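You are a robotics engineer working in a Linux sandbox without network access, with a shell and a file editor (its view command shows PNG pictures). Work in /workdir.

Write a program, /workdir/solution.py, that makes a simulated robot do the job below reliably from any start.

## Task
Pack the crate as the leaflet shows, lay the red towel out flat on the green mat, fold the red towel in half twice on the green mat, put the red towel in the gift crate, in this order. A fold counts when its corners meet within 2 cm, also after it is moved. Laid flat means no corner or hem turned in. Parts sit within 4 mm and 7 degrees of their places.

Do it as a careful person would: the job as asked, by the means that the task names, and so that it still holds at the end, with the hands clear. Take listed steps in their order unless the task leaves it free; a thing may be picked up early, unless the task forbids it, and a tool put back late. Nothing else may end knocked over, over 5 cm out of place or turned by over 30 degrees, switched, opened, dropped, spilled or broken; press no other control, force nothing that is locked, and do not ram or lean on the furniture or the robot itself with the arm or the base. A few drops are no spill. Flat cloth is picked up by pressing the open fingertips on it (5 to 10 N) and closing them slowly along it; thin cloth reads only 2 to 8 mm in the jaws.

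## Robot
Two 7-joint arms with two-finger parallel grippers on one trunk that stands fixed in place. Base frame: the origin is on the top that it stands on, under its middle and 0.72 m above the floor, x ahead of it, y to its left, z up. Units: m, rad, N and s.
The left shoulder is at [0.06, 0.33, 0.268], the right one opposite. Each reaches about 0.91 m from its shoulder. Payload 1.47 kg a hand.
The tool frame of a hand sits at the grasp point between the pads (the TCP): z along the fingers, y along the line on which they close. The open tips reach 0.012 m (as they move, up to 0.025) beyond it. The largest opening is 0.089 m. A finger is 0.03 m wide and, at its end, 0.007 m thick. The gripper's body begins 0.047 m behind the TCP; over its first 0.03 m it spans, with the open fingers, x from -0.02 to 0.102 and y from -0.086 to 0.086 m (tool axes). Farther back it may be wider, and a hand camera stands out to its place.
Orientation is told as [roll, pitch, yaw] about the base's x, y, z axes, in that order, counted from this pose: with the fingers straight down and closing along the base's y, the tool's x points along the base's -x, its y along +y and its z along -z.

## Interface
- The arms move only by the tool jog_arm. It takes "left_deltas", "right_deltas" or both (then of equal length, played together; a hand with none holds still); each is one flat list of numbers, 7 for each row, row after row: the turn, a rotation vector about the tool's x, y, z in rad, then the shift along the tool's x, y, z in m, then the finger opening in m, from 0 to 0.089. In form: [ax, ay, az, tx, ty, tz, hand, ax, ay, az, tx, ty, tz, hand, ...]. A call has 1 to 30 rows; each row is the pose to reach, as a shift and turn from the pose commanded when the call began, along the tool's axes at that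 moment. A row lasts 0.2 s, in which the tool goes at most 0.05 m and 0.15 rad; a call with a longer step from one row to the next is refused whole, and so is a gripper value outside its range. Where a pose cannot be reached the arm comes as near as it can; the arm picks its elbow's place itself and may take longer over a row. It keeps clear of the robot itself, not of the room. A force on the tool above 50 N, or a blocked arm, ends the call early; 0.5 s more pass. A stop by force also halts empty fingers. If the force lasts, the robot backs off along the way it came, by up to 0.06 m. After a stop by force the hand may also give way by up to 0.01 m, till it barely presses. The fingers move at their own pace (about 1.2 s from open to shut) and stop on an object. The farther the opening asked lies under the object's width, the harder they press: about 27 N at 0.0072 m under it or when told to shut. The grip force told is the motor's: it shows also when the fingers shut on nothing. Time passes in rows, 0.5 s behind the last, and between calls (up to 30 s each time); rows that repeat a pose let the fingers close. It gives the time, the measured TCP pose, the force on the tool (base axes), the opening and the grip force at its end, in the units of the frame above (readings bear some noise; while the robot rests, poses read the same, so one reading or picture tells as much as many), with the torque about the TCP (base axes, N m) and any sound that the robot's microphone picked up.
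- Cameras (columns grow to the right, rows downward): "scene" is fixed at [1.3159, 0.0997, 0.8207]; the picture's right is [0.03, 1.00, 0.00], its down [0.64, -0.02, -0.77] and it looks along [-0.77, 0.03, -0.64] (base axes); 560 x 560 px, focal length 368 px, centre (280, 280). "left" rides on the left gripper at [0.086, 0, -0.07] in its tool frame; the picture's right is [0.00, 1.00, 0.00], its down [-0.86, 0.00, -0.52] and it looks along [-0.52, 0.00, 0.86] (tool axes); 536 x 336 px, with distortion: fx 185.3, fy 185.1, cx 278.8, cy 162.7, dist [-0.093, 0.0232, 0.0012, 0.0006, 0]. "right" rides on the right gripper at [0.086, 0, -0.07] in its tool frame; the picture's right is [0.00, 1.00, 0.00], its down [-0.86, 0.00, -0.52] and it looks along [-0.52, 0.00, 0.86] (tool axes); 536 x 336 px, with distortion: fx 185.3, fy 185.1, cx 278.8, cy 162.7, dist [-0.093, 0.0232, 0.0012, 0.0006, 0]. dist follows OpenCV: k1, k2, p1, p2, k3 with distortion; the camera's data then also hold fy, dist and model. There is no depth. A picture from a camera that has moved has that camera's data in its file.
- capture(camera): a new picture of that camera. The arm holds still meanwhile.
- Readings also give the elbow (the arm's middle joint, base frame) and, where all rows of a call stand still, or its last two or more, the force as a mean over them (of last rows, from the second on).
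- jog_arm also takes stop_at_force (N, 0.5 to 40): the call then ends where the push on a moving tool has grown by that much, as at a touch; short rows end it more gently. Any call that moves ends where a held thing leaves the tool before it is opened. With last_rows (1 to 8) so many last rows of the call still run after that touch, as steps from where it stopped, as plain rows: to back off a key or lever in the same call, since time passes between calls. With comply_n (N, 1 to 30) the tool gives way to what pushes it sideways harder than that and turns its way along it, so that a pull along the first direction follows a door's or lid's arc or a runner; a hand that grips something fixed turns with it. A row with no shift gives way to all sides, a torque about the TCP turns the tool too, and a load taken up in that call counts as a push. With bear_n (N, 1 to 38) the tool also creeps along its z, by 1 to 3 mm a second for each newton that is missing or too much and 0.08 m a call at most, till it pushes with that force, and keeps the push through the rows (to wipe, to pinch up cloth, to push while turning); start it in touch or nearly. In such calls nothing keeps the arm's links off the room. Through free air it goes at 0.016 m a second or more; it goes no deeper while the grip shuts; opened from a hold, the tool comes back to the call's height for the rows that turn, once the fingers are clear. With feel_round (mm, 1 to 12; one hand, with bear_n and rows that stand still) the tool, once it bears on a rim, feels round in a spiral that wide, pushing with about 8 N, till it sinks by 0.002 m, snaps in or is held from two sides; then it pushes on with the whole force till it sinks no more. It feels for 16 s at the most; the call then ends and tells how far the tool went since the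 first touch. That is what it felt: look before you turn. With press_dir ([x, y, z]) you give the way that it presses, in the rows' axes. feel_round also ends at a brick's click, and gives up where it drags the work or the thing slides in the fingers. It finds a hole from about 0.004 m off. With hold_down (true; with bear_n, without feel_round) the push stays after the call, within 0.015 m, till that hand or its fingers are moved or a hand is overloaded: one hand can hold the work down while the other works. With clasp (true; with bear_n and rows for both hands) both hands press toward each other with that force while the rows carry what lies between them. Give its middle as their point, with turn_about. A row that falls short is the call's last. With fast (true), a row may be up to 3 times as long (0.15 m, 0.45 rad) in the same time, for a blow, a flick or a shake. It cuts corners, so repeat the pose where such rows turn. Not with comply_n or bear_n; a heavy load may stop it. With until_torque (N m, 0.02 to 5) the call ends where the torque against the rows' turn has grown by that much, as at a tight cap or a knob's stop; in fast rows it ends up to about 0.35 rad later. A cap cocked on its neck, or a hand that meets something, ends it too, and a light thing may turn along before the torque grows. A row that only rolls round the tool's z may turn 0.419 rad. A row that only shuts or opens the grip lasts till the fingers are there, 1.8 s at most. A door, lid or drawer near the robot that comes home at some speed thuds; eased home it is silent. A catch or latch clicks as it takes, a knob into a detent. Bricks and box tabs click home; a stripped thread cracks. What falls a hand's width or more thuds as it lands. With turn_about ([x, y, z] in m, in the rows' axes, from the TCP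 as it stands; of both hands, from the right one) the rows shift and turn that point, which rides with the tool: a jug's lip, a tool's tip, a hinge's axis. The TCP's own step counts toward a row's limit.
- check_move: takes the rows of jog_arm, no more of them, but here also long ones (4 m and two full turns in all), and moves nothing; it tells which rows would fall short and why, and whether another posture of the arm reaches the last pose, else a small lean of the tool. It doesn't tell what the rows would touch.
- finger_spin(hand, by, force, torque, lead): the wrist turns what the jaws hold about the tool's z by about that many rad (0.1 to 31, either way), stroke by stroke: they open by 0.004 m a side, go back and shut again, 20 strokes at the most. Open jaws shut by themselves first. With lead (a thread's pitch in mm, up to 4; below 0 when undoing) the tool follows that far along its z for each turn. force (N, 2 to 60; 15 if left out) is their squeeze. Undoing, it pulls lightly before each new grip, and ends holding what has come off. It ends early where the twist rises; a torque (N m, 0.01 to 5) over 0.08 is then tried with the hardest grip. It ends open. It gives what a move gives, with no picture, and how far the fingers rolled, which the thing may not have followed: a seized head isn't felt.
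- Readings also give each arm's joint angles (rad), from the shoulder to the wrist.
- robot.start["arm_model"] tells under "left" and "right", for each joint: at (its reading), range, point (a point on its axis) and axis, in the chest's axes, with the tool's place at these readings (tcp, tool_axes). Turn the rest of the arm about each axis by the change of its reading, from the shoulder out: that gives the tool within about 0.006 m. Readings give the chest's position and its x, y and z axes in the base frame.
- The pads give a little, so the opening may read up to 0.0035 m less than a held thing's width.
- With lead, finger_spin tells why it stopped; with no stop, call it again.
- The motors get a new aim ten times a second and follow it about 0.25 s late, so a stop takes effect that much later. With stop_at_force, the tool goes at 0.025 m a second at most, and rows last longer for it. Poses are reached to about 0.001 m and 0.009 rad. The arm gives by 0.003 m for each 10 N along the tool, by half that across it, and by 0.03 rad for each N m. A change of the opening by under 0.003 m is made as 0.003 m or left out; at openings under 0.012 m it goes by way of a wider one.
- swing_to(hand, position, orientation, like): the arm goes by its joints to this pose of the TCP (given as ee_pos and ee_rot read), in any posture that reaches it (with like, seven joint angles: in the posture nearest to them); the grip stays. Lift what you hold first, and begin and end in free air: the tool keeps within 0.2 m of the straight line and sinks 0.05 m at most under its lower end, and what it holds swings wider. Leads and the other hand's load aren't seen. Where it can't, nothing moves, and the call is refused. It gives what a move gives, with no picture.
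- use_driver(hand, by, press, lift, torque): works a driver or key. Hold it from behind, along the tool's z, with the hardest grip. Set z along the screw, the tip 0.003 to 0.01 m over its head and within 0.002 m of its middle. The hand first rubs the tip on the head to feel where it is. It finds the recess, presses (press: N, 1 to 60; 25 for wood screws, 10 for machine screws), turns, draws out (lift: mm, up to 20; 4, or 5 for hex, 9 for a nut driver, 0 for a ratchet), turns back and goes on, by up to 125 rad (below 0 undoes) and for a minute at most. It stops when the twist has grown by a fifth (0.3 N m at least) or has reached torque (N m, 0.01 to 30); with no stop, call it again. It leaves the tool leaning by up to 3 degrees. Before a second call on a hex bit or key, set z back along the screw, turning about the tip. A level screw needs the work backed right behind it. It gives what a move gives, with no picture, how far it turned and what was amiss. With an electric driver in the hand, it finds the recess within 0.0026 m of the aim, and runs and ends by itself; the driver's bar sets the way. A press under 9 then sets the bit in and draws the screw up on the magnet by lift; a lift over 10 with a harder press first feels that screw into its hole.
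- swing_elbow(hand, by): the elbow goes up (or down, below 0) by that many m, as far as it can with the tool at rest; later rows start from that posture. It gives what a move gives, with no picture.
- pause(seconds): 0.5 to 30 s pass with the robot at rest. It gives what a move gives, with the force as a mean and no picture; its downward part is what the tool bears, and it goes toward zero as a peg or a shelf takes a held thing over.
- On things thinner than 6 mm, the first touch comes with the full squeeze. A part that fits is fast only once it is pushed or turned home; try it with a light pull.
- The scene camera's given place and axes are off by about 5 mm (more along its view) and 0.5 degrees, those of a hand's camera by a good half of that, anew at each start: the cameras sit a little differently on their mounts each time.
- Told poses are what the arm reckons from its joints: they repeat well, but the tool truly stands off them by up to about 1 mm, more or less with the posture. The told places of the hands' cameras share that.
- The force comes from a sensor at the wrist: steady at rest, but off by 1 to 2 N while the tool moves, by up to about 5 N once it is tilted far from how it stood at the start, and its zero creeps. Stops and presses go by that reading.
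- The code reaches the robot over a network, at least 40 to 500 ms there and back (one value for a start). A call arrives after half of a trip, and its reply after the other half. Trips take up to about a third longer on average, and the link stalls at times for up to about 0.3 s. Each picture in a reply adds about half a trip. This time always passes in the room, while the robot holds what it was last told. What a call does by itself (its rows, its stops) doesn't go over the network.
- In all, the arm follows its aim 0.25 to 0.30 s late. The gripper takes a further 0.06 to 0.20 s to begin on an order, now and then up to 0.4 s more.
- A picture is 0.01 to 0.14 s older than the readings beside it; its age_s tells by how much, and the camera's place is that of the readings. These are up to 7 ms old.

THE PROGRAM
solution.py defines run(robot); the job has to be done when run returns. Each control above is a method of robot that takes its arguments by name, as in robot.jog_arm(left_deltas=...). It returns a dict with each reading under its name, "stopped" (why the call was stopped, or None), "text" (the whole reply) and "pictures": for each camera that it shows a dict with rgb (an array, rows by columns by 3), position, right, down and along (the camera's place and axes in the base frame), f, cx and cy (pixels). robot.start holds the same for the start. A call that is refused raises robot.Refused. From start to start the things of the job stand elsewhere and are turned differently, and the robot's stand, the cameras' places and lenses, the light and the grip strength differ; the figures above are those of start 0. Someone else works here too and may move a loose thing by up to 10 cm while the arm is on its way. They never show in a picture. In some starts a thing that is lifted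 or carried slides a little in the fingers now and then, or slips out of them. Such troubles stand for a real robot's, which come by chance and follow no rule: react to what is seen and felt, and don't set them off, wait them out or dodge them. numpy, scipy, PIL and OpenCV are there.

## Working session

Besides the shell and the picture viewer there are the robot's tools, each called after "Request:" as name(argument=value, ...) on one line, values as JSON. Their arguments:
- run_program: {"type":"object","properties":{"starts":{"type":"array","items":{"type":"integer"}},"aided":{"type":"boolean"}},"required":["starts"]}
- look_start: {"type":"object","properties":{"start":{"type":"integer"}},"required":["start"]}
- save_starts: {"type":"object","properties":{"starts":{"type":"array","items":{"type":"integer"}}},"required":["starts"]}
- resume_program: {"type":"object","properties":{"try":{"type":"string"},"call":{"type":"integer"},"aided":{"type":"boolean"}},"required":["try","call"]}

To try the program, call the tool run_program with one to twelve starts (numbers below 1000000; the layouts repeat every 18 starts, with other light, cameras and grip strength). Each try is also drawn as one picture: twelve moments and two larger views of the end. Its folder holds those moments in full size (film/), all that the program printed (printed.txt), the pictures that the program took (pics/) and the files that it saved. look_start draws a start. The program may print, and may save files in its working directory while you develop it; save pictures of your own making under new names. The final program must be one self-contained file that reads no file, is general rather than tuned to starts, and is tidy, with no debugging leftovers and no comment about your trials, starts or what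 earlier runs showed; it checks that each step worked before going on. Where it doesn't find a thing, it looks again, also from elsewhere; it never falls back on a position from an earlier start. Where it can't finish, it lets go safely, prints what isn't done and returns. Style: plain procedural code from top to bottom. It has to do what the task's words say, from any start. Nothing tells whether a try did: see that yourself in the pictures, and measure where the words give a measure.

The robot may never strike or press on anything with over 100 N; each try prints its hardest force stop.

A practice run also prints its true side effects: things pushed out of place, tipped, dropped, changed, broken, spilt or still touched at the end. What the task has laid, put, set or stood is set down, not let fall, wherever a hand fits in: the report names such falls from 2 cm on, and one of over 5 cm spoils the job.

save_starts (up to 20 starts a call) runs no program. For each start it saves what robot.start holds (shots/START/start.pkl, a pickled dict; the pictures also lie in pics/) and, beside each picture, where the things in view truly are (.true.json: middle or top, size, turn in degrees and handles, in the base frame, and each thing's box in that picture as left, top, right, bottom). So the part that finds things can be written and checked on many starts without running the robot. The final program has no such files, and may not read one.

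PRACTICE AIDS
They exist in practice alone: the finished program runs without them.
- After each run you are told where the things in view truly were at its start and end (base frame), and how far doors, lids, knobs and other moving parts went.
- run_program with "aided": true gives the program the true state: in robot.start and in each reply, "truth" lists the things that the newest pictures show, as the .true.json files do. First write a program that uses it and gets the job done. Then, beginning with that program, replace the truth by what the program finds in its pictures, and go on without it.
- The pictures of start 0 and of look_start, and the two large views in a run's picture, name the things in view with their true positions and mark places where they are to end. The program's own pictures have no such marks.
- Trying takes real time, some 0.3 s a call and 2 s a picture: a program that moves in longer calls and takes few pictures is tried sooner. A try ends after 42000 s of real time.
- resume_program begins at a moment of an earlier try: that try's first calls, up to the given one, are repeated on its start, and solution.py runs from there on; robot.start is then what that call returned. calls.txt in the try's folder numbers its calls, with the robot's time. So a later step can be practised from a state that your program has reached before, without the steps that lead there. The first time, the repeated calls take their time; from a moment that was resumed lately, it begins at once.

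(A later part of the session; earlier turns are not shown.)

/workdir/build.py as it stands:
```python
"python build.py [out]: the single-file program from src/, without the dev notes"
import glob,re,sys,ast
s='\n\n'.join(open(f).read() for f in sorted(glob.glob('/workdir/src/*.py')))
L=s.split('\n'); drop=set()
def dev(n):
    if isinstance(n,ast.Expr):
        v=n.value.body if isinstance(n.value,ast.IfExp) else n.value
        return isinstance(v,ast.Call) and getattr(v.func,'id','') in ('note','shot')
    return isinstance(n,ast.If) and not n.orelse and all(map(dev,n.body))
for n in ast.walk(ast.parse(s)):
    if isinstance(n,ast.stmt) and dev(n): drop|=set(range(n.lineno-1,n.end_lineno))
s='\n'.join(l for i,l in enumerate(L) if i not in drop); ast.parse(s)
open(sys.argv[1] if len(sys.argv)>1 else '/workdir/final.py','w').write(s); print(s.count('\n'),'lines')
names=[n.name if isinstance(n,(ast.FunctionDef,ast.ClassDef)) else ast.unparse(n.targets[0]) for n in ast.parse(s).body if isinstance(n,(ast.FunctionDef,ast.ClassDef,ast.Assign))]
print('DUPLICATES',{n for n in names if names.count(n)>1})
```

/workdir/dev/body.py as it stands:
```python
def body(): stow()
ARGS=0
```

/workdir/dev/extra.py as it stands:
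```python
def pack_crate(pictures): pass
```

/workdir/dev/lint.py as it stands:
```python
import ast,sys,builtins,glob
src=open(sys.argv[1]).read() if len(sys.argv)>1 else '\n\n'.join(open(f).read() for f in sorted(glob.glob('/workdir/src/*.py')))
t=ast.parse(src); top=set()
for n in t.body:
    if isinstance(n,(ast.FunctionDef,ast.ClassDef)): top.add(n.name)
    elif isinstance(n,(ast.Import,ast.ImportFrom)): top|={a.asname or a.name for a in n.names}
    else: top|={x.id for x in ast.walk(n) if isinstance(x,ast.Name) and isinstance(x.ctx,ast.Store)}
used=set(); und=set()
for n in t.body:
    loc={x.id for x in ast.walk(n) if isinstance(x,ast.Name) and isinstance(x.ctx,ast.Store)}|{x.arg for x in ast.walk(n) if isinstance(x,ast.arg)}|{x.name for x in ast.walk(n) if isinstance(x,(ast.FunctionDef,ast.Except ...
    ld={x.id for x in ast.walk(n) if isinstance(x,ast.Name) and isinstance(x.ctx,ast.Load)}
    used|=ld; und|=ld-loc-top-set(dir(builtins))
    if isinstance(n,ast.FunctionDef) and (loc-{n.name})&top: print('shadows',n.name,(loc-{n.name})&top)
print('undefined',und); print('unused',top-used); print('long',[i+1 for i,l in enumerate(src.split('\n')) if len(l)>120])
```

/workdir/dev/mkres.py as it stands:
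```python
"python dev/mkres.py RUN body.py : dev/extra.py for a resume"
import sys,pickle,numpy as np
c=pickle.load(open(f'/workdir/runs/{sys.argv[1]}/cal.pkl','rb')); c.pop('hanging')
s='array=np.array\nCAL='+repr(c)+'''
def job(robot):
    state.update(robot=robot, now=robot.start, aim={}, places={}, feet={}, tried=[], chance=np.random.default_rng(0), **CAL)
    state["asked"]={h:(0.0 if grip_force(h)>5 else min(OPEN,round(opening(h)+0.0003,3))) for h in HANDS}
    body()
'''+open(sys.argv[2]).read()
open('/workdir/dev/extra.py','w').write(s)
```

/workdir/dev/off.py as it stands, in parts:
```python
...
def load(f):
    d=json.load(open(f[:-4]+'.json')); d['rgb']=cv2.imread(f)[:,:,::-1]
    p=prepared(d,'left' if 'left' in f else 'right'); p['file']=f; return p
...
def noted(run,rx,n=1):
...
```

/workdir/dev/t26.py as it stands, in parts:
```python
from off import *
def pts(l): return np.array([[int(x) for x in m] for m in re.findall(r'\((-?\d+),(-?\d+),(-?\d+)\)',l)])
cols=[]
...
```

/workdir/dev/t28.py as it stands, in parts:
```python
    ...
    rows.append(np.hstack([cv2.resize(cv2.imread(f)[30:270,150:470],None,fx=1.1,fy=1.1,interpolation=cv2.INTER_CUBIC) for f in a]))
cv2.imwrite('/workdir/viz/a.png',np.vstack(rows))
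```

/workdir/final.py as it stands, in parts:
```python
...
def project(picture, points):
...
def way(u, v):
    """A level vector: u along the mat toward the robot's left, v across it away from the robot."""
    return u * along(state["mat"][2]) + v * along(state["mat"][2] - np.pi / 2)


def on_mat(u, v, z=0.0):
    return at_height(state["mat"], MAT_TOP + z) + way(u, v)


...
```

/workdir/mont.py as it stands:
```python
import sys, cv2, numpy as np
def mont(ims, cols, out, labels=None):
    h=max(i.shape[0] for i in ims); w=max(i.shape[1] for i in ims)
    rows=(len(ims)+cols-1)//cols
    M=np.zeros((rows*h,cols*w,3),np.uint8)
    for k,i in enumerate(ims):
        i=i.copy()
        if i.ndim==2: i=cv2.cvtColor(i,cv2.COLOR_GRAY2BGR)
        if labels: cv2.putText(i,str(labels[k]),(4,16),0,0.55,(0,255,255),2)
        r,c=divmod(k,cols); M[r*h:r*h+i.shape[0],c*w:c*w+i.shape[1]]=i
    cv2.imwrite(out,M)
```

```bash
cd /workdir; cat src/a_motion.py; cat verbose.py
```

```text
"""Packs the gift crate, lays the towel flat, folds it twice and puts it into the crate."""
from itertools import product

import cv2
import numpy as np
from scipy import ndimage
from scipy.optimize import least_squares
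from scipy.spatial.transform import Rotation
from scipy.special import expit

UP = np.array([0.0, 0.0, 1.0])
DOWN_POSE = np.diag([-1.0, 1.0, -1.0])      # tool axes at roll = pitch = yaw = 0
CAMERA_AT = np.array([0.086, 0.0, -0.07])   # hand camera, in the tool frame
HANDS = ("left", "right")
OTHER = {"left": "right", "right": "left"}
SHOULDER = {"left": np.array([0.06, 0.33, 0.268]), "right": np.array([0.06, -0.33, 0.268])}
JOINT_SENSE = {"left": -1, "right": 1}     # the arms mirror each other
OPEN = 0.089
WRIST = 0.247          # how far the wrist lies behind the grasp point
CARRY_HEIGHT = 0.19    # of a hand that takes a part over the others
SAFE_HEIGHT = 0.34     # of a hand that passes over the leaflet

state = {}      # the robot, its last readings, the openings asked and what was found so far


class Trouble(Exception):
    """A step could not be finished."""


# ---------------------------------------------------------------- geometry

def turn(vector):
    return cv2.Rodrigues(np.asarray(vector, float))[0]


def turn_between(a, b):
    """Rotation vector, in base axes, that takes the axes a to the axes b."""
    return Rotation.from_matrix(b @ a.T).as_rotvec()


def along(angle):
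    return np.array([np.cos(angle), np.sin(angle), 0.0])


def heading(vector):
    return np.arctan2(vector[1], vector[0])


def norm(vector):
    return float(np.linalg.norm(vector))


def unit(vector):
    return vector / max(norm(vector), 1e-9)


def wrap(angle, period=2 * np.pi):
    return (angle + period / 2) % period - period / 2


def at_height(point, z):
    return np.array([point[0], point[1], z])


def beside(point, start, end):
    """How far a point lies from the stretch between two others, seen from above."""
    out, stretch = point[:2] - start[:2], end[:2] - start[:2]
    return norm(out - np.clip(out @ unit(stretch), 0, norm(stretch)) * unit(stretch))


def tool_axes(yaw, lean=(0, 0, 0)):
    """Fingers down at that yaw, then tipped toward the level vector lean by its length."""
    return turn(np.cross(lean, UP)) @ turn(yaw * UP) @ DOWN_POSE


def yaw_and_lean(axes):
    fingers = axes[:, 2]
    lean = unit(at_height(fingers, 0)) * np.arccos(np.clip(-fingers[2], -1, 1))
    return heading(-(turn(np.cross(UP, lean)) @ axes)[:, 0]), lean


# ---------------------------------------------------------------- moving the arms

def pose(hand):
    now = state["now"]
    axes = Rotation.from_euler("xyz", now[hand + "_ee_rot"]).as_matrix() @ DOWN_POSE
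    return np.array(now[hand + "_ee_pos"]), axes


def aim(hand):
    return state["aim"].get(hand) or pose(hand)


def opening(hand):
    return state["now"][hand + "_gripper_width"]


def grip_force(hand):
    return state["now"][hand + "_grip_force"]


def force(hand):
    return np.array(state["now"][hand + "_force"])


def wrench(hand):
    return np.array([state["now"][hand + "_force"], state["now"][hand + "_ft_torque"]])


def tip_length(width):
    """How far the fingertips reach beyond the grasp point at an opening."""
    return np.interp(width, [0.015, 0.03, 0.045, 0.06, 0.075, OPEN], [0.025, 0.0247, 0.0235, 0.0212, 0.0172, 0.012])


def bearing_of(hand, place):
    return heading(place[:2] - SHOULDER[hand][:2])


def distance_of(hand, place):
    return norm(place[:2] - SHOULDER[hand][:2])


def wrist_reach(hand, place, axes):
    return norm(place - WRIST * axes[:, 2] - SHOULDER[hand])


def cramped(hand, place, axes):
    """Whether a pose brings the wrist so near the shoulder that the elbow has to swing down."""
    return wrist_reach(hand, place, axes) < 0.2


def deltas(hand, rows):
    """Rows of (place, axes, opening) in the form that the arm takes; turns may pass half a round."""
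    (here, axes), flat, last = aim(hand), [], np.zeros(3)
    for place, row_axes, width in rows:
        twist = axes.T @ turn_between(axes, row_axes)
        last = min(twist, twist - 2 * np.pi * unit(twist), key=lambda other: norm(other - last))
        flat += [*last, *(axes.T @ (place - here)), width]
    return {hand + "_deltas": [float(value) for value in flat]}


def play(paths, **options):
    """Runs rows of (place, axes[, opening]) for one or both hands; tells whether it was stopped."""
    if any(cramped(hand, *row[:2]) and not cramped(hand, *aim(hand)) for hand in paths for row in paths[hand]):
        raise Trouble("a hand would come too near its own base")
    count = max(len(rows) for rows in paths.values())
    for first in range(0, count, 30):
        orders = {}
        for hand, rows in paths.items():
            part = []
            for row in (rows + rows[-1:] * count)[first:min(first + 30, count)]:
                if len(row) > 2:
                    state["asked"][hand] = row[2]
                part.append((*row[:2], state["asked"][hand]))
            orders.update(deltas(hand, part))
            state["aim"][hand] = part[-1][:2]
        state["now"] = state["robot"].jog_arm(**orders, **options)
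        for hand in paths:
            follow_aim(hand, bool(state["now"]["stopped"] or "bear_n" in options))
        if state["now"]["stopped"] or "out of reach" in state["now"]["text"]:
            return True
    return False


def follow_aim(hand, lost):
    """Keeps track of the commanded pose, which the readings only show in coarse steps."""
    (place, axes), (true_place, true_axes) = aim(hand), pose(hand)
    shift, twist = true_place - place, turn_between(axes, true_axes)
    lost = lost or norm(shift) > 0.01 or norm(twist) > 0.06
    share = 1.0 if lost else 0.2 if norm(force(hand)) < 1.5 else 0.0
    state["aim"][hand] = place + share * shift, turn(share * twist) @ axes


def line(start, end, step=0.04, count=None):
    shift, twist = end[0] - start[0], turn_between(start[1], end[1])
    count = count or int(max(norm(shift) / step, norm(twist) / 0.13)) + 1
    return [(start[0] + shift * k / count, turn(twist * k / count) @ start[1])
            for k in range(1, count + 1)]


def polar(hand, place, axes):
    """A pose about the shoulder. The yaw is counted so that the last joint never meets its stop."""
    out = place - SHOULDER[hand]
    bearing = heading(out)
    yaw, lean = yaw_and_lean(axes)
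    return np.r_[norm(out[:2]), bearing, place[2], (yaw - bearing) % (2 * np.pi),
                 (turn(-bearing * UP) @ lean)[:2]]


def arc(hand, start, end, straight=False):
    """Rows that lead round the arm's own base; with straight, they leave the line only where the base is near."""
    a, b = polar(hand, *start), polar(hand, *end)
    wrist = np.pi - JOINT_SENSE[hand] * state["now"][hand + "_joint angles"][6]
    a[3] = wrist + wrap(a[3] - wrist)
    for count in range(1, 300):
        rows = []
        for k in range(count + 1):
            reach, bearing, z, yaw, lean_x, lean_y = a + (b - a) * k / count
            if straight:
                chord = start[0] + (end[0] - start[0]) * k / count
                reach, bearing = max(distance_of(hand, chord), min(reach, 0.28)), bearing_of(hand, chord)
            rows.append((at_height(SHOULDER[hand] + reach * along(bearing), z),
                         tool_axes(yaw + bearing, turn(bearing * UP) @ [lean_x, lean_y, 0])))
        if all(norm(q[0] - p[0]) < 0.04 and norm(turn_between(p[1], q[1])) < 0.13
               for p, q in zip(rows, rows[1:])):
            return rows[1:]


def move(hand, place, axes=None, width=None, step=0.04, **options):
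    if width is not None:
        state["asked"][hand] = width
    start = aim(hand)
    return play({hand: line(start, (place, start[1] if axes is None else axes), step)}, **options)


def drawn_in(hand, place, axes, most=0.7):
    """A pose, drawn toward the base if the arm would else be stretched."""
    while wrist_reach(hand, place, axes) > most and distance_of(hand, place) > 0.3:
        place = place - 0.01 * along(bearing_of(hand, place))
    return place, axes


def raised(hand, place, axes, height):
    return drawn_in(hand, at_height(place, max(height, place[2])), axes, max(0.66, wrist_reach(hand, place, axes)))


def travel(hand, place, axes, height=None, width=None):
    """Up to a clear height, round the base, and down to the place. A part is carried over the table."""
    if width is not None:
        state["asked"][hand] = width
    mend_posture(hand)
    start = aim(hand)
    if height is None:
        height = max(CARRY_HEIGHT, start[0][2])
    lifted, above = raised(hand, *start, height), raised(hand, place, axes, height)
    rows = line(start, lifted) if height > start[0][2] + 0.002 else []
    rows += arc(hand, lifted, above, straight=bool(state["places"]) and grip_force(hand) > 5)
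    rows += line(above, (place, axes)) if above[0][2] > place[2] + 0.002 else []
    if play({hand: rows}):
        raise Trouble(state["now"]["stopped"] or f"the {hand} arm does not reach that far")
    raise_elbow(hand)


def descend(hand, z, touch, step=0.005):
    """Straight down to z, or till the push has grown by touch; tells whether it met something."""
    place, axes = aim(hand)
    touched = move(hand, at_height(place, z), step=step, stop_at_force=touch)
    if touched:
        place, axes = line((place, axes), pose(hand), count=2)[0]
        state["aim"][hand] = at_height(place, pose(hand)[0][2]), axes
    return touched


def rise(hand, z):
    move(hand, at_height(aim(hand)[0], max(z, aim(hand)[0][2])))


def set_fingers(hand, width):
    play({hand: [(*aim(hand), width)]})


def can_reach(hand, place, axes):
    rows = arc(hand, aim(hand), (at_height(place, max(place[2], 0.15)), axes))
    rows = rows[::-1][::len(rows) // 10 + 1][::-1] + [(place, axes)]
    orders = deltas(hand, [(*row, state["asked"][hand]) for row in rows])
    return "short" not in state["robot"].check_move(**orders)["text"]


def wrist_turn(hand, place, yaw):
    """How far a yaw at that place turns the wrist from the middle of its range."""
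    return abs(wrap(yaw - bearing_of(hand, place) - np.pi))


def come_to_rest(hand):
    """An arm that has swung by its joints still moves a little when the call ends."""
    state["now"] = state["robot"].pause(seconds=1.0)
    follow_aim(hand, True)


def raise_elbow(hand):
    """Brings an elbow that has swung out sideways back over the line from shoulder to wrist."""
    place, axes = pose(hand)
    sideways = np.cross(UP, unit(at_height(place - WRIST * axes[:, 2] - SHOULDER[hand], 0)))
    if abs((np.array(state["now"][hand + "_elbow"]) - SHOULDER[hand]) @ sideways) > 0.06:
        state["robot"].swing_elbow(hand=hand, by=0.3)
        come_to_rest(hand)


def mend_posture(hand):
    """Turns back an upper arm that has swung round its shoulder: from there the elbow would sink."""
    if abs(state["now"][hand + "_joint angles"][2]) < np.pi / 2:
        return
    out = at_height(aim(hand)[0] - SHOULDER[hand], 0)
    rise(hand, 0.2)
    move(hand, aim(hand)[0] + max(0.0, 0.34 - norm(out)) * unit(out))
    now, joints = state["now"], state["now"][hand + "_joint angles"]
    like = [float(JOINT_SENSE[hand] * heading(out)), 0.0, 0.0, joints[3], 0.0, joints[5], joints[6]]
    try:
        state["robot"].swing_to(hand=hand, position=list(now[hand + "_ee_pos"]),
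                                orientation=list(now[hand + "_ee_rot"]), like=like)
    except state["robot"].Refused:
        return
    come_to_rest(hand)
"python verbose.py [minutes]: self-contained solution.py that keeps the notes and writes log.txt"
import glob,sys
s='\n\n'.join(open(f).read() for f in sorted(glob.glob('/workdir/src/*.py')))
h=open('/workdir/dev/h.py').read(); spy=h[h.index('class Spy'):h.index('def source')]
spy=spy.replace("t=time.time(); s.n+=1","t=time.time(); s.n+=1\n            if t-T0[0]>%d: raise TimeoutError('practice time is up')"%(60*int(sys.argv[1])))
s+='''

import time,pickle,traceback
np.set_printoptions(precision=4,suppress=True,linewidth=170)
T0=[0]
'''+spy+'''
def note(*a):
    state['robot'].note(*a)
    if a[0]=='FLAT' and thing('red towel'): ORDER[:]=[{(0,0):0,(0,1):1,(1,1):2,(1,0):3}[(int(toM(p)[0]>0),int(toM(p)[1]>0.03))] for p in thing('red towel')[0]['own_corners']]
    if 'mat' in state and 'crate' in state: pickle.dump({**{k:state[k] for k in ('mount','gains','mat','crate')},'hanging':on_mat(-0.15,0.02)},open('cal.pkl','wb'))
def thing(name): return [t for t in state['robot'].truth or [] if t['name']==name]
def toM(p):
    d=np.array(p)-on_mat(0,0); return np.array([d@way(1,0),d@way(0,1),d[2]])
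def mm(p): return '(%d,%d,%d)'%tuple(np.round(toM(p)*1e3))
def corners():
    t=thing('red towel')
    return (' '.join(map(mm,t[0]['own_corners'])),t[0]['lies_open'],t[0]['top_z']) if t else ''
def rel():
    t=thing('red towel')
    if not t: return ''
    c=np.array([toM(p) for p in t[0]['own_corners']])*1e3; c=c[np.argsort(ORDER)] if ORDER else c
    return ' '.join('(%d,%d,%d)'%tuple(p) for p in np.round(np.r_[c[:1],c[1:]-c[0]*[1,1,0]])), round(max(norm(a-b) for a in c for b in c)), t[0]['top_z']
ORDER=[]
def part(name): return [(t['centre'],t['yaw'],t['tilt'],t['foot_top_z'][0]) for t in thing(name.replace("first ","").replace("second ",""))]
job=run
def run(robot):
    T0[0]=time.time()
    try: job(Spy(robot))
    except Exception as e:
        print('CRASH',repr(e)); note('FAILED',repr(e),[(x.name,x.lineno) for x in traceback.extract_tb(e.__traceback__)][1:7])
    note('END',round((time.time()-T0[0])/60),'min',time.strftime('%H:%M'))
'''
if len(sys.argv)>2: s+='\nimport os,re\nSTART=int((re.findall(r"start(\\d+)",os.getcwd()) or [0])[-1])\n'+open(sys.argv[2]).read()
open('/workdir/solution.py','w').write(s)
```

```bash
cd /workdir; for s in 149_start1059 149_start1057 149_start1052 140_start1028; do echo == $s; grep -h "^# \(hem\|taut\|laid\|lowest\|gathered\)" runs/$s/log.txt | cut -c1-170 | head -48; done
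```

```text
== 149_start1059
# gathered left (-154,-16,2) 0.003 16.5
# lowest (-189,61,427) 0.41674373176664975 ('(-176,23,575) (-186,71,424) (-141,-75,543) (-194,4,818)', 0.15, 0.846)
# taut 0.387 ('(-66,115,187) (-283,-74,340) (-150,25,221) (-33,228,347)', 0.21, 0.384)
# laid ('(-72,165,2) (-133,-217,-2) (-156,-9,1) (102,76,1)', 0.47, 0.042)
# hem (-125,-220,2) (-81,152,2) False
# gathered left (-72,136,2) 0.0022 20.6
# taut 0.374 ('(85,204,416) (-207,-47,395) (-197,-52,209) (66,172,210)', 0.16, 0.438)
# laid ('(208,16,21) (-140,-121,2) (-172,-21,1) (163,81,31)', 0.62, 0.045)
# hem (-173,-21,2) (187,94,2) False
# gathered left (171,86,2) 0.0033 28.4
# gathered right (-156,-28,2) 0.0022 20.2
# taut 0.357 ('(82,76,205) (-184,-80,179) (-199,-58,403) (75,180,427)', 0.13, 0.43)
# laid ('(116,101,1) (-201,-10,6) (-134,-131,7) (197,4,33)', 0.63, 0.036)
# hem (-201,-10,2) (122,114,2) False
# gathered left (112,99,2) 0.0052 19.0
# gathered right (-184,-17,2) 0.0019 21.0
# taut 0.336 ('(47,161,389) (-192,-59,405) (-165,-71,166) (79,184,218)', 0.12, 0.434)
# laid ('(166,-13,2) (-128,-134,9) (-171,21,1) (186,62,30)', 0.6, 0.043)
# hem (-168,22,2) (204,72,2) False
# gathered left (188,63,2) 0.0033 28.0
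# gathered right (-153,13,2) 0.0022 19.1
# taut 0.345 ('(-26,57,233) (-181,-112,190) (-201,-56,399) (63,173,418)', 0.2, 0.43)
# laid ('(16,18,4) (-204,-27,1) (-133,-132,4) (183,-3,23)', 0.52, 0.045)
# gathered left (-185,-32,2) 0.0022 27.7
# lowest (-209,40,431) 0.4415231460444628 ('(-137,-20,514) (-170,14,852) (-224,14,615) (-190,64,414)', 0.14, 0.863)
# taut 0.401 ('(-180,-2,251) (-13,250,356) (-16,112,173) (-287,-85,321)', 0.25, 0.394)
# laid ('(-163,-64,1) (127,84,14) (-42,112,1) (-156,-209,-2)', 0.42, 0.05)
# gathered left (-145,-75,2) 0.0033 27.7
# lowest (-208,51,387) 0.36786522352156403 ('(-180,6,760) (-203,65,390) (-226,-49,537) (-216,-27,652)', 0.12, 0.763)
# taut 0.308 ('(-94,156,357) (-285,-71,363) (-211,120,225) (-107,98,380)', 0.28, 0.39)
# laid ('(49,-9,10) (-132,-221,19) (-128,-65,8) (37,-49,46)', 0.34, 0.049)
== 149_start1057
# gathered left (-77,0,2) 0.0043 27.5
# lowest (-182,6,444) 0.2698470742095486 ('(-125,-26,458) (-159,35,436) (-129,25,705) (-203,-36,686)', 0.08, 0.729)
# gathered left (-37,8,2) 0.0029 27.4
# lowest (-150,-33,449) 0.37598187147786793 ('(-167,17,839) (-184,80,544) (-124,-5,418) (-191,56,568)', 0.1, 0.842)
# taut 0.336 ('(-78,173,365) (-208,28,247) (-293,-104,332) (-83,174,162)', 0.15, 0.4)
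# laid ('(64,8,20) (-160,-55,1) (-164,-238,-2) (-99,152,1)', 0.52, 0.054)
# gathered left (-88,137,2) 0.002 21.4
# lowest (-173,65,398) 0.4739144517470177 ('(-119,-60,634) (-172,65,395) (-189,-13,476) (-173,11,862)', 0.15, 0.867)
# taut 0.444 ('(-48,133,210) (-287,-79,362) (-158,50,159) (8,277,354)', 0.23, 0.391)
# laid ('(-49,122,1) (-132,-229,18) (-178,23,1) (149,109,9)', 0.52, 0.042)
# hem (-177,22,2) (182,110,2) False
# gathered left (166,102,2) 0.0085 27.3
# gathered right (-162,12,2) 0.0029 27.8
# taut 0.359 ('(58,190,203) (-180,-102,194) (-207,-57,404) (62,169,414)', 0.12, 0.445)
# laid ('(156,118,1) (-201,-43,1) (-141,-125,8) (183,-6,21)', 0.65, 0.054)
# hem (-199,-40,2) (158,117,2) True
# gathered left (148,97,2) 0.0 23.2
# gathered left (142,93,2) 0.0029 17.9
# gathered right (-178,-46,2) 0.0023 27.6
# taut 0.363 ('(159,120,330) (-204,-23,330) (-199,-30,93) (153,94,108)', 0.07, 0.353)
# laid ('(186,-69,8) (-206,-77,8) (-205,164,2) (175,133,1)', 0.9, 0.028)
# gathered left (-148,-97,2) 0.0016 28.3
# lowest (-223,40,406) 0.4702578520563742 ('(-137,-49,485) (-157,16,868) (-109,15,633) (-206,40,403)', 0.16, 0.871)
# taut 0.439 ('(-171,61,152) (4,269,372) (-76,125,179) (-288,-80,353)', 0.2, 0.387)
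# laid ('(-194,28,3) (143,102,28) (-102,127,4) (-134,-231,9)', 0.57, 0.037)
== 149_start1052
# gathered left (-104,-12,2) 0.0019 27.8
# lowest (-182,-36,431) 0.32307380844785294 ('(-233,49,516) (-179,7,402) (-102,-16,566) (-177,8,769)', 0.13, 0.772)
# taut 0.372 ('(-172,127,208) (-290,-100,313) (-215,64,144) (-57,203,355)', 0.23, 0.397)
# laid ('(-123,72,1) (-164,-241,-2) (-219,17,1) (84,34,12)', 0.54, 0.05)
# gathered left (108,61,2) 0.0029 27.6
# lowest (-205,-83,482) 0.35813333963160265 ('(-126,6,578) (-212,39,402) (-150,63,507) (-133,27,812)', 0.13, 0.838)
# lowest (-203,-38,459) 0.3708224990934146 ('(-126,6,578) (-211,40,402) (-150,63,507) (-133,27,812)', 0.13, 0.838)
# taut 0.321 ('(-82,129,182) (-290,-115,303) (-240,-14,273) (-67,184,397)', 0.15, 0.409)
# laid ('(-93,119,1) (-187,-243,-1) (-159,-131,1) (73,18,52)', 0.49, 0.065)
# hem (-125,-220,2) (-78,124,2) False
# gathered left (-88,109,2) 0.0016 28.0
# taut 0.348 ('(34,195,380) (-244,-38,357) (-177,-28,316) (32,129,180)', 0.24, 0.458)
# laid ('(180,22,2) (-165,-111,3) (-134,-127,0) (63,114,1)', 0.43, 0.067)
# hem (-163,-102,2) (204,-13,2) False
# gathered left (186,-8,2) 0.0035 27.9
# gathered right (-148,-112,2) 0.0029 18.5
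# taut 0.347 ('(49,169,407) (-198,-74,446) (-226,-38,239) (55,208,306)', 0.23, 0.45)
# laid ('(168,-3,12) (-131,-132,54) (-184,-68,1) (171,-13,1)', 0.42, 0.057)
# hem (-180,-68,2) (191,22,2) False
# gathered left (176,13,2) 0.0035 28.0
# gathered right (-163,-75,2) 0.0024 20.6
# taut 0.431 ('(121,221,401) (-41,-21,229) (-211,-67,424) (72,169,305)', 0.23, 0.445)
# laid ('(195,-1,6) (-13,-18,1) (-143,-129,32) (201,-7,1)', 0.32, 0.064)
# gathered left (-8,-37,2) 0.0013 27.7
# gathered left (-7,-29,2) 0.0035 20.7
== 140_start1028
# gathered left (-169,77,2) 0.0024 28.5
# lowest (-146,63,423) 0.44843155268746016 ('(-188,35,607) (-142,61,413) (-171,-68,509) (-175,10,865)', 0.15, 0.875)
# taut 0.418 ('(-22,74,268) (-290,-81,349) (-174,65,156) (-10,255,351)', 0.29, 0.385)
# laid ('(2,75,16) (-137,-232,6) (-188,28,1) (130,89,6)', 0.5, 0.037)
# hem (-185,25,2) (174,113,2) False
# gathered left (159,103,2) 0.0027 13.3
# gathered right (-170,16,2) 0.0024 20.3
# taut 0.35 ('(70,91,201) (-194,-89,180) (-209,-66,427) (60,168,438)', 0.16, 0.441)
# laid ('(120,95,3) (-197,-15,1) (-139,-127,36) (180,-6,43)', 0.63, 0.046)
# hem (-194,-17,2) (150,103,2) False
# gathered left (140,88,2) 0.0024 27.6
# gathered right (-176,-22,2) 0.0021 27.9
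# taut 0.364 ('(71,172,406) (-192,-46,394) (-182,-84,186) (85,176,196)', 0.12, 0.432)
# laid ('(191,-7,13) (-128,-119,3) (-185,1,5) (165,110,31)', 0.62, 0.041)
# hem (-182,3,2) (180,121,2) False
# gathered left (167,108,2) 0.0021 23.6
# gathered right (-166,-5,2) 0.0024 28.2
# taut 0.361 ('(72,69,188) (-193,-86,177) (-199,-58,402) (58,154,432)', 0.14, 0.435)
# laid ('(85,95,1) (-202,-3,4) (-134,-131,8) (173,-19,38)', 0.67, 0.041)
# hem (-199,-3,2) (126,121,2) False
# gathered left (118,105,2) 0.0024 27.9
# gathered right (-183,-11,2) 0.0015 28.0
# taut 0.348 ('(54,146,399) (-197,-46,396) (-164,-92,177) (84,166,183)', 0.12, 0.432)
# laid ('(168,-25,6) (-129,-121,3) (-183,9,1) (141,109,22)', 0.65, 0.04)
# hem (-181,7,2) (164,120,2) False
# gathered left (154,105,2) 0.0024 27.9
# gathered right (-164,0,2) 0.0024 22.2
# taut 0.343 ('(86,85,206) (-177,-76,176) (-199,-58,405) (58,169,431)', 0.15, 0.434)
# laid ('(110,85,1) (-182,10,1) (-132,-131,10) (178,-4,38)', 0.65, 0.041)
# hem (-178,10,2) (151,107,2) False
# gathered left (143,91,2) 0.0033 12.9
# gathered right (-162,2,2) 0.0021 27.6
# taut 0.333 ('(48,140,402) (-194,-58,402) (-184,-68,163) (107,134,191)', 0.1, 0.434)
# laid ('(158,-28,10) (-130,-133,8) (-189,9,1) (156,104,15)', 0.64, 0.043)
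# hem (-185,8,2) (161,106,2) False
# gathered left (151,90,2) 0.0024 27.7
# gathered right (-169,0,2) 0.0024 28.0
# taut 0.35 ('(59,74,202) (-179,-107,190) (-212,-61,411) (62,171,428)', 0.14, 0.431)
# laid ('(106,98,1) (-199,-27,1) (-145,-126,22) (183,-4,34)', 0.64, 0.038)
# hem (-195,-27,2) (122,114,2) False
# gathered left (115,97,2) 0.0105 25.6
# gathered right (-178,-33,2) 0.0015 20.7
# taut 0.357 ('(72,179,403) (-200,-59,408) (-221,-70,188) (19,175,158)', 0.15, 0.431)
# laid ('(193,0,9) (-134,-131,11) (-213,-14,5) (82,140,19)', 0.7, 0.036)
# hem (-212,-16,2) (106,158,2) False
# gathered left (102,141,2) 0.0024 21.0
# gathered right (-195,-20,2) 0.0021 27.6
# taut 0.343 ('(83,62,201) (-185,-86,176) (-201,-58,404) (58,160,435)', 0.14, 0.438)
```

```bash
cd /workdir; ls bak | head -80 | tr '\n' ' '; echo; grep -rhoE "^def [a-z_]+" bak dev 2>/dev/null | sort | uniq -c | sort -k3 | awk '{printf "%s ",$3}' | cut -c1-6000; python -c "import mujoco" 2>&1 | tail -1
```

```text
071 074 077 085 091 097 098 111 113 114 117 128 131 132 133 140 141 148 149 
aim along along_hem analyse approach arc arms_clear at_height back_off balance_colours bare base_in_way bay_map baymap bearing_of beside best_fit best_row beyond_mat bgr board_outline board_yaws body camera can_pinch can_reach can_take carry case cases centre_tin change_to_long_hem check_fold check_tins clamp clamp_fold clampx clear clear_away closeup cloth_on coloured come_to_rest contrast corner_gaps corner_of corners cramped crate_edges crate_outline crate_view crosswise deltas descend disc distance_of drag drag_out drape draw draw_back draw_home draw_nearer draw_top drawn_in edge edge_colour end_pattern entering ext facing_of farthest_seen find find_again find_edges find_parts find_standing fingertips_on fit fixed fk flat_hem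 flower_rows flowers_on fold fold_again fold_once follow_aim follow_crate force frame_of free_floor free_frame free_hand free_hands free_hem gather grid grip_force grip_offset grip_part grip_pose grips_from_above guarded hand_for hand_mask hand_over hanging_place hanging_tips heading height_at held_at held_frame hem_end hem_near hem_side hold_out holds_cloth holds_part ik in_bay in_frame init j job keep largest_part lay_away lay_by_diagonal lay_by_hem lay_by_row lay_down lay_flat lay_out lay_short leaf leaning leave_tin let_go level_frame level_hand lift_hem lift_off lift_pinch likeness line load load_arms loadpic loadrun locate look look_along look_at_crate look_round low lowest_corner make_room maps marks mask_other mat_outline mat_pixels mat_place mat_shows matched_point matmap measure_boards measure_crate measure_fold meetings mend_posture mm move norm note noted on_mat open_corner open_further open_hem open_up opening order ortho other over overhang overlay own_colour pack_crate pack_part pack_with_retries packed park part part_outline pass_over passing peaks pick pick_up pinch pinch_across pinch_by_hem pinch_corner pinch_edge pinch_hem pinch_open_edge pinch_open_end pinch_tip pixels_of place_in_crate placed play pointing polar pose posture prepared prism project pts push_to put_away put_board put_down put_tin put_towel_away raise_elbow raised reaching rect rectangle refine_board refine_tin rel release resumed right_angles right_way_round rise rotvec round_frame row_grips row_share run sample scoop search see set_fingers setup shifted shot shoulder show shut_on_cloth side skeleton slide slide_clear slide_in smooth_corner smooth_corners smooth_hem smooth_near_corners source spot_boards spot_crate spot_mat spot_pose spot_rack spot_tin spread spread_out spread_ridges square_up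 stand stand_aside stand_board stand_by stand_tin stands_in_place stow strain stretch_out stroke survey sweep take_back take_board take_by_corners take_free_corner take_hem take_lowest take_outer_hem take_tin telltale test thing tighten tilt times_tried tin_grip tin_outline tin_pose tip_length to tool_axes top top_shift top_slide touch_mat towel_map travel true truth turn turn_between unit unpinch upright_pose variant viewpoint views_over views_round votes way withdraw wrap wrench wrist_reach wrist_turn yaw_and_lean 
```

```bash
cd /workdir; cat dev/go.sh dev/h.py dev/off.py | cut -c1-240
```

```text
#!/bin/bash
# dev/go.sh RUN body 'ARGS'
cd /workdir; (cat $2; echo "ARGS=$3") > dev/body.py; python dev/mkres.py $1 dev/body.py && python verbose.py 40 dev/extra.py
"dev harness: builds the solution from src/ and logs each call"
import glob,time,numpy as np,pickle
np.set_printoptions(precision=4,suppress=True,linewidth=170)
LOG=[]
class Spy:
    def __init__(s,robot): s.r=robot; s.Refused=robot.Refused; s.start=robot.start; s.truth=robot.start.get('truth'); s.f=open('log.txt','a'); s.n=0
    def __getattr__(s,name):
        def call(**kw):
            t=time.time(); s.n+=1
            try: r=getattr(s.r,name)(**kw)
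            except s.r.Refused as e:
                print(s.n,name,'REFUSED',e,file=s.f,flush=True); raise
            if 'truth' in r: s.truth=r['truth']
            if name=='capture': print(s.n,name,kw,file=s.f,flush=True); return r
            if name=='check_move': print(s.n,name,r['text'],file=s.f,flush=True); return r
            extra=[l for l in r['text'].split('\n') if not l.startswith(('time_s','left_','right_','chest','left joints','right joints'))]
            hs=[h for h in('left','right') if h+'_deltas' in kw or kw.get('hand')==h] or ['left','right']
            o={k:v for k,v in kw.items() if 'deltas' not in k and k not in('like','position','orientation','hand')}
            for h in hs:
                print(f"{s.n} {name[:5]} t={r['time_s']} ({time.time()-t:.0f}) {h[0]} n={len(kw.get(h+'_deltas',[]))//7} p={r[h+'_ee_pos']} r={r[h+'_ee_rot']} F={r[h+'_force']} T={r[h+'_ft_torque']} w={r[h+'_gripper_width']} g={r[h+'_grip_f
            return r
        return call
    def note(s,*a): print('#',*a,file=s.f,flush=True)
def source(): return '\n\n'.join(open(f).read() for f in sorted(glob.glob('/workdir/src/*.py')))
exec(compile(source(),'src','exec'),globals())
def init(robot):
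    spy=Spy(robot); st=robot.start
    state.update(robot=spy,now=st,aim={},places={},feet={},tried=[],chance=np.random.default_rng(0),mount={h:np.zeros(6) for h in HANDS},gains={h:np.ones(3) for h in HANDS},asked={h:(min(OPEN,st[h+'_gripper_width']) if st[h+'_grip_force']<3
        shoulder={'left':np.array([.06,.33,.268]),'right':np.array([.06,-.33,.268])})
    mod=pickle.load(open('/workdir/shots/0/start.pkl','rb'))['arm_model']
    state['sense']={h:np.sign(np.dot(mod[h]['axis'][6],mod[h]['tool_axes'][2])) for h in HANDS}
    return spy
def note(*a): state['robot'].note(*a)
def thing(name): return [t for t in state['robot'].truth if t['name']==name]
s_=np.sqrt(.5); U=np.array([-s_,s_,0]); V=np.array([s_,s_,0]); MAT=np.array([0.29,0.368,0.003])
def M(u,v,z=0.): return MAT+u*U+v*V+z*UP
def toM(p): d=np.array(p)-MAT; return np.array([d@U,d@V,d[2]])
rad=np.radians
def corners():
    t=thing('red towel')
    return (' '.join('(%d,%d,%d)'%tuple(np.round(toM(c)*1e3)) for c in t[0]['own_corners']),t[0]['lies_open'],t[0]['top_z']) if t else None
def packed(robot):
    r=init(robot); state.update(pickle.load(open('/workdir/dev/state0.pkl','rb')))
    state['mat']=np.array([0.29,0.368,rad(135)]); state['hanging']=M(-0.15,0.05); return r
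def shot(c='scene'):
    state['robot'].capture(camera=c); note('towel',corners())
def bare(robot):
    r=init(robot); state['mat']=np.array([0.29,0.368,rad(135)]); state['hanging']=M(-0.15,0.02)
    P=look_round({'right':[40]}); park('right'); P+=look_round({'left':[15]}); balance_colours(P); return r
def guarded(f):
    def run(robot):
        try: f(robot)
        except Exception as e:
            import traceback; note('FAILED',repr(e),[(x.name,x.lineno) for x in traceback.extract_tb(e.__traceback__)][1:5])
    return run

def mm(p): return '(%d,%d,%d)'%tuple(np.round(toM(p)*1e3))
def stroke(hand,a,b,axes,gap):
    off=-0.025*axes[:,2]+(gap+0.007*abs(axes[2,1])+0.015*abs(axes[2,0]))*UP
    move(hand,a+off+0.05*UP,axes,0.0); move(hand,a+off,step=0.015)
    move(hand,b+off,step=0.01); move(hand,b+off-0.04*axes[:,2]); shot(hand)
def resumed(robot):
    r=packed(robot); state['mount']['left'][:]=0; state['gains']={h:np.ones(3) for h in HANDS}; return r
def tilt(axes,lean): return turn(np.cross(lean,UP))@axes
def ext(w): return np.interp(w,[0.015,0.03,0.045,0.06,0.075,0.089],[0.025,0.0247,0.0235,0.0212,0.0172,0.0121])
def spread():
    c=np.array(thing('red towel')[0]['own_corners']); return round(1e3*max(norm(a-b) for a in c for b in c))
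def sweep(hand,middle,axes,span,end=0.0,shift=np.zeros(3),press=7):
    tips=lambda w,z: at_height(middle+(span-w)/2*shift,z)-ext(w)*axes[:,2]
    travel(hand,tips(span,0.03),axes,0.12,span); descend(hand,0.015,3,step=0.0015)
    z=(aim(hand)[0]+ext(span)*axes[:,2])[2]
    ws=np.r_[[span]*3,np.linspace(span,end,int((span-end)/0.005)+1)[1:],[end]*2]
    play({hand:[(tips(w,z),axes,w) for w in ws]},bear_n=press); note('swept',hand,opening(hand),force(hand),state['now'][hand+'_grip_force'])
    rise(hand,0.045)
def variant():
    "pops the next line of dev/queue.txt"
    L=open('/workdir/dev/queue.txt').read().split('\n'); open('/workdir/dev/queue.txt','w').write('\n'.join(L[1:])); note('variant',L[0]); return L[0]

import os,re
START=int(re.findall(r'start(\d+)',os.getcwd())[-1]) if 'start' in os.getcwd() else -1
KEEP=('mount','gains','mat','crate','hanging')
def keep(): os.makedirs('/workdir/dev/cal',exist_ok=True); pickle.dump({k:state[k] for k in KEEP},open(f'/workdir/dev/cal/{START}.pkl','wb'))
def resumed(robot):
    r=init(robot); state.update(pickle.load(open(f'/workdir/dev/cal/{START}.pkl','rb'))); return r
def bare(robot):
    r=init(robot); P=survey(robot.start); state['hanging']=on_mat(-0.15,0.02); keep(); state['P']=P; return r
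def part(name):
    return [(t['centre'],t['yaw'],t['tilt'],t['foot_top_z'][0]) for t in thing(name.replace("first ","").replace("second ",""))]

def rel():
    t=thing('red towel')
    if not t: return None
    c=np.array([toM(p) for p in t[0]['own_corners']])*1e3
    return ' '.join('(%d,%d,%d)'%tuple(p) for p in np.round(np.r_[c[:1],c[1:]-c[0]*[1,1,0]])), spread()
def toM(p):
    d=np.array(p)-on_mat(0,0); return np.array([d@way(1,0),d@way(0,1),d[2]])
def thing(name): return [t for t in state['robot'].truth or [] if t['name']==name]
def spread():
    t=thing('red towel')
    if not t: return None
    c=np.array(t[0]['own_corners']); return round(1e3*max(norm(a-b) for a in c for b in c))
import sys; sys.path.insert(0,'/workdir')
from dev.h import *
import json,os
from mont import mont
state.update(mount={h:np.zeros(6) for h in HANDS},gains={h:np.ones(3) for h in HANDS})
def load(f):
    d=json.load(open(f[:-4]+'.json')); d['rgb']=cv2.imread(f)[:,:,::-1]
    p=prepared(d,'left' if 'left' in f else 'right'); p['file']=f; return p
def loadrun(run): return [load(f) for f in sorted(glob.glob(f'/workdir/runs/{run}/pics/*.png')) if 'scene' not in f]
def truth(s):
    T={}
    for f in glob.glob(f'/workdir/shots/{s%18}/pics/*.true.json'):
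        for t in json.load(open(f))['things']:
            p=np.array(t.get('centre',t.get('top'))); L=T.setdefault(t['name'],[])
            if not any(np.allclose(p,q) for q in L): L.append(p)
    return T
def overlay(pic,items,sc=2):
    im=cv2.resize(pic['rgb'][:,:,::-1].clip(0,255).astype(np.uint8),None,fx=sc,fy=sc,interpolation=cv2.INTER_CUBIC)
    for outline,frame,colour in items:
        v,f,q,n,w=find_edges(pic,outline,frame,colour,1.5); uv=project(pic,frame[0]+outline[:,0]@frame[1].T)
        for a,b,o in zip(uv[v],q[v],f[v]):
            cv2.circle(im,tuple(np.round((a+.5)*sc-.5).astype(int).tolist()),1,(255,0,0),-1)
            if o: cv2.circle(im,tuple(np.round((b+.5)*sc-.5).astype(int).tolist()),1,(0,0,255),-1)
    return im
def noted(run,rx,n=1):
    "for each note that matches: (line, call, files of the last n captures)"
    fs=sorted(glob.glob(f'/workdir/runs/{run}/pics/*.png'),key=lambda f:int(os.path.basename(f).split('_')[0]))[3:]; k=0; out=[]
    cal=f'/workdir/dev/cal/{run.split("start")[1]}.pkl'
    cal=f'/workdir/runs/{run}/cal.pkl' if os.path.exists(f'/workdir/runs/{run}/cal.pkl') else cal
    if os.path.exists(cal): state.update(pickle.load(open(cal,'rb')))
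    for l in open(f'/workdir/runs/{run}/log.txt'):
        if l[:1].isdigit(): call=int(l.split()[0]); k+=l.split()[1]=='capture'
        elif re.search(rx,l): out.append((l.strip(),call,fs[k-n:k]))
    return out
def bgr(p): return p['rgb'][:,:,::-1].clip(0,255).astype(np.uint8)
class R:
    def note(s,*a): print(*a[2:],end=' ')
state['robot']=R(); state['chance']=np.random.default_rng(0)
```

```bash
cd /workdir; ls runs/149_start1059; cat dev/mkres.py; grep -n "^# \(map\|laid\|hem\)" -B1 runs/149_start1059/log.txt | cut -c1-120 | head -40; sed -n 118,135p runs/149_start1059/calls.txt | cut -c1-100; ls -ld --time-style=full-iso runs/14[2-7]* | cut -c30-
```

```text
cal.pkl
calls.txt
film
film.png
log.txt
pics
printed.txt
solution.py
"python dev/mkres.py RUN body.py : dev/extra.py for a resume"
import sys,pickle,numpy as np
c=pickle.load(open(f'/workdir/runs/{sys.argv[1]}/cal.pkl','rb')); c.pop('hanging')
s='array=np.array\nCAL='+repr(c)+'''
def job(robot):
    state.update(robot=robot, now=robot.start, aim={}, places={}, feet={}, tried=[], chance=np.random.default_rng(0), **CAL)
    state["asked"]={h:(0.0 if grip_force(h)>5 else min(OPEN,round(opening(h)+0.0003,3))) for h in HANDS}
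    body()
'''+open(sys.argv[2]).read()
open('/workdir/dev/extra.py','w').write(s)
50-40 capture {'camera': 'left'}
51:# map ('(-19,55,3) (66,13,1) (-84,16,30) (-148,18,1)', 0.27, 0.063)
--
56-44 capture {'camera': 'left'}
57:# map ('(-19,55,3) (66,13,1) (-84,16,30) (-148,18,1)', 0.27, 0.063)
--
117-89 pause t=167.0 (8) r n=0 p=[0.2242, 0.1244, 0.0382] r=[-0.002, -0.002, -1.661] F=[-0.1, 0.2, 0.1] T=[0.05, -0.05, 
118:# laid ('(-72,165,2) (-133,-217,-2) (-156,-9,1) (102,76,1)', 0.47, 0.042)
--
126-96 capture {'camera': 'left'}
127:# map ('(-73,164,4) (-133,-217,-2) (-156,-10,1) (116,98,2)', 0.5, 0.042)
--
129-# pair (-125,-220,2) (-81,152,2) 0.99 0.2
130:# hem (-125,-220,2) (-81,152,2) False
--
163-119 jog_a t=226.6 (13) r n=11 p=[0.293, 0.1814, 0.0377] r=[0.002, -0.003, -0.618] F=[-0.5, -0.2, 0.0] T=[0.07, -0.06
164:# laid ('(208,16,21) (-140,-121,2) (-172,-21,1) (163,81,31)', 0.62, 0.045)
--
175-127 capture {'camera': 'left'}
176:# map ('(227,-3,2) (-141,-119,6) (-172,-21,1) (164,80,31)', 0.63, 0.042)
--
178-# pair (-173,-21,2) (187,94,2) 1.0 0.19
179:# hem (-173,-21,2) (187,94,2) False
--
217-155 jog_a t=310.4 (11) r n=11 p=[0.2923, 0.1815, 0.0374] r=[-0.002, -0.001, -0.422] F=[-0.1, -0.2, -0.2] T=[0.06, 0.
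218:# laid ('(116,101,1) (-201,-10,6) (-134,-131,7) (197,4,33)', 0.63, 0.036)
--
229-163 capture {'camera': 'left'}
230:# map ('(116,101,1) (-201,-10,6) (-142,-139,4) (193,7,31)', 0.66, 0.035)
--
236-# pair (-201,-10,2) (122,114,2) 1.0 0.33
237:# hem (-201,-10,2) (122,114,2) False
--
280-194 pause t=398.2 (11) r n=0 p=[0.2925, 0.1814, 0.0384] r=[-0.002, -0.001, -0.351] F=[-0.1, -0.7, -0.4] T=[0.14, -0.
281:# laid ('(166,-13,2) (-128,-134,9) (-171,21,1) (186,62,30)', 0.6, 0.043)
--
292-202 capture {'camera': 'left'}
293:# map ('(174,-13,5) (-128,-129,3) (-171,21,1) (186,62,30)', 0.62, 0.048)
--
300-# pair (-168,22,2) (204,72,2) 1.0 0.19
118 223.6 s pause
119 226.6 s jog_arm
120 228.3 s jog_arm
121 229.8 s jog_arm
122 231.1 s jog_arm
123 235.0 s jog_arm
124 238.1 s jog_arm
125 239.2 s swing_elbow
126 240.9 s pause
127 241.1 s capture
128 244.4 s jog_arm
129 247.5 s jog_arm
130 250.2 s jog_arm
131 256.1 s jog_arm
132 257.0 s jog_arm
133 262.8 s jog_arm
134 263.9 s jog_arm
135 265.7 s jog_arm
 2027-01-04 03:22:11.396683743 +0000 runs/142_start1034
 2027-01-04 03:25:53.136691847 +0000 runs/143_start1034
 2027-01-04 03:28:06.232696712 +0000 runs/144_start1034
 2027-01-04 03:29:37.712700055 +0000 runs/145_start1034
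 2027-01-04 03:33:26.136708404 +0000 runs/146_start1034
 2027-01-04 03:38:46.064720097 +0000 runs/147_start1034
```

```bash
cd /workdir/dev; cat > t30.py <<'E'
from off import *
rows=[]
for run,calls in (('149_start1059',[96,127,163,202,240,300]),('149_start1057',[200,240,280,320,330,345]),('140_start1028',[420,460,500,540,580,620])):
    N=noted(run,r'^# map',1); ims=[]
    for want in calls:
        l,call,fs=min(N,key=lambda n:abs(n[1]-want))
        C=np.array([[int(x) for x in m] for m in re.findall(r'\((-?\d+),(-?\d+),(-?\d+)\)',l)])/1e3
        c=C[np.argmax(C[:,0]+1.5*C[:,1])]
        p=load(fs[-1]); h=0.07; u=np.linspace(h,-h,260)+c[0]; v=np.linspace(h,-h,260)+c[1]
        P=on_mat(0,0,c[2])+u[None,:,None]*way(1,0)+v[:,None,None]*way(0,1); uv=project(p,P).astype(np.float32)
        im=cv2.remap(cv2.imread(fs[-1]),uv[...,0],uv[...,1],cv2.INTER_CUBIC)
        cv2.circle(im,(130,130),2,(255,0,0),-1)
        cv2.putText(im,f'{run[-4:]} {call} {np.round(c*1e3)}',(3,14),0,0.45,(0,0,0),1); ims.append(im)
    rows.append(np.hstack(ims))
cv2.imwrite('/workdir/viz/a.png',np.vstack(rows))
E
python t30.py
```

```text
(no output)
```

View /workdir/viz/a.png

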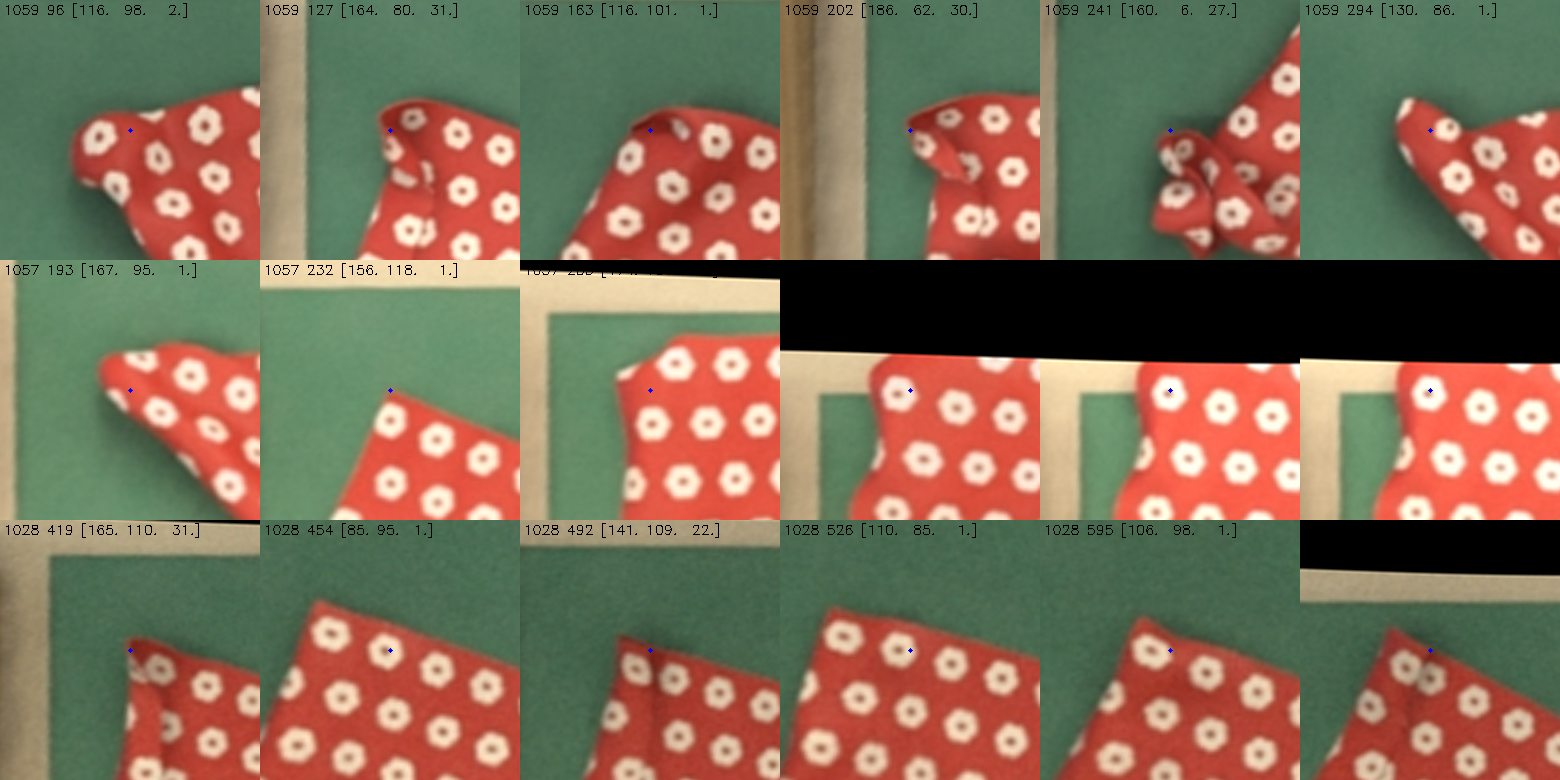

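```bash
cd /workdir; for d in runs/*_start*; do s=${d##*start}; m=$((s%18)); if [ $m = 11 -o $m = 14 -o $m = 1 -o $m = 17 ]; then echo $d $m $(wc -l < $d/calls.txt 2>/dev/null); fi; done; python build.py && python dev/lint.py final.py | grep -v shadows; python verbose.py 85; grep -c "def pack_crate" solution.py
```

```text
runs/013_start1 1 15
runs/016_start1 1 12
runs/016_start14 14 12
runs/016_start29 11 13
runs/017_start14 14 12
runs/025_start1 1 160
runs/068_start1 1 67
runs/069_start1 1 420
runs/070_start1 1 308
runs/071_start1 1 623
runs/072_start1 1 79
runs/073_start1 1 177
runs/074_start1 1 306
runs/112_start101 11 288
runs/112_start104 14 153
runs/112_start107 17 161
runs/112_start109 1 183
runs/113_start122 14 166
runs/113_start125 17 179
runs/140_start1022 14 639
runs/141_start1040 14 420
2244 lines
DUPLICATES set()
undefined set()
unused {'_', 'run'}
long []
1
```

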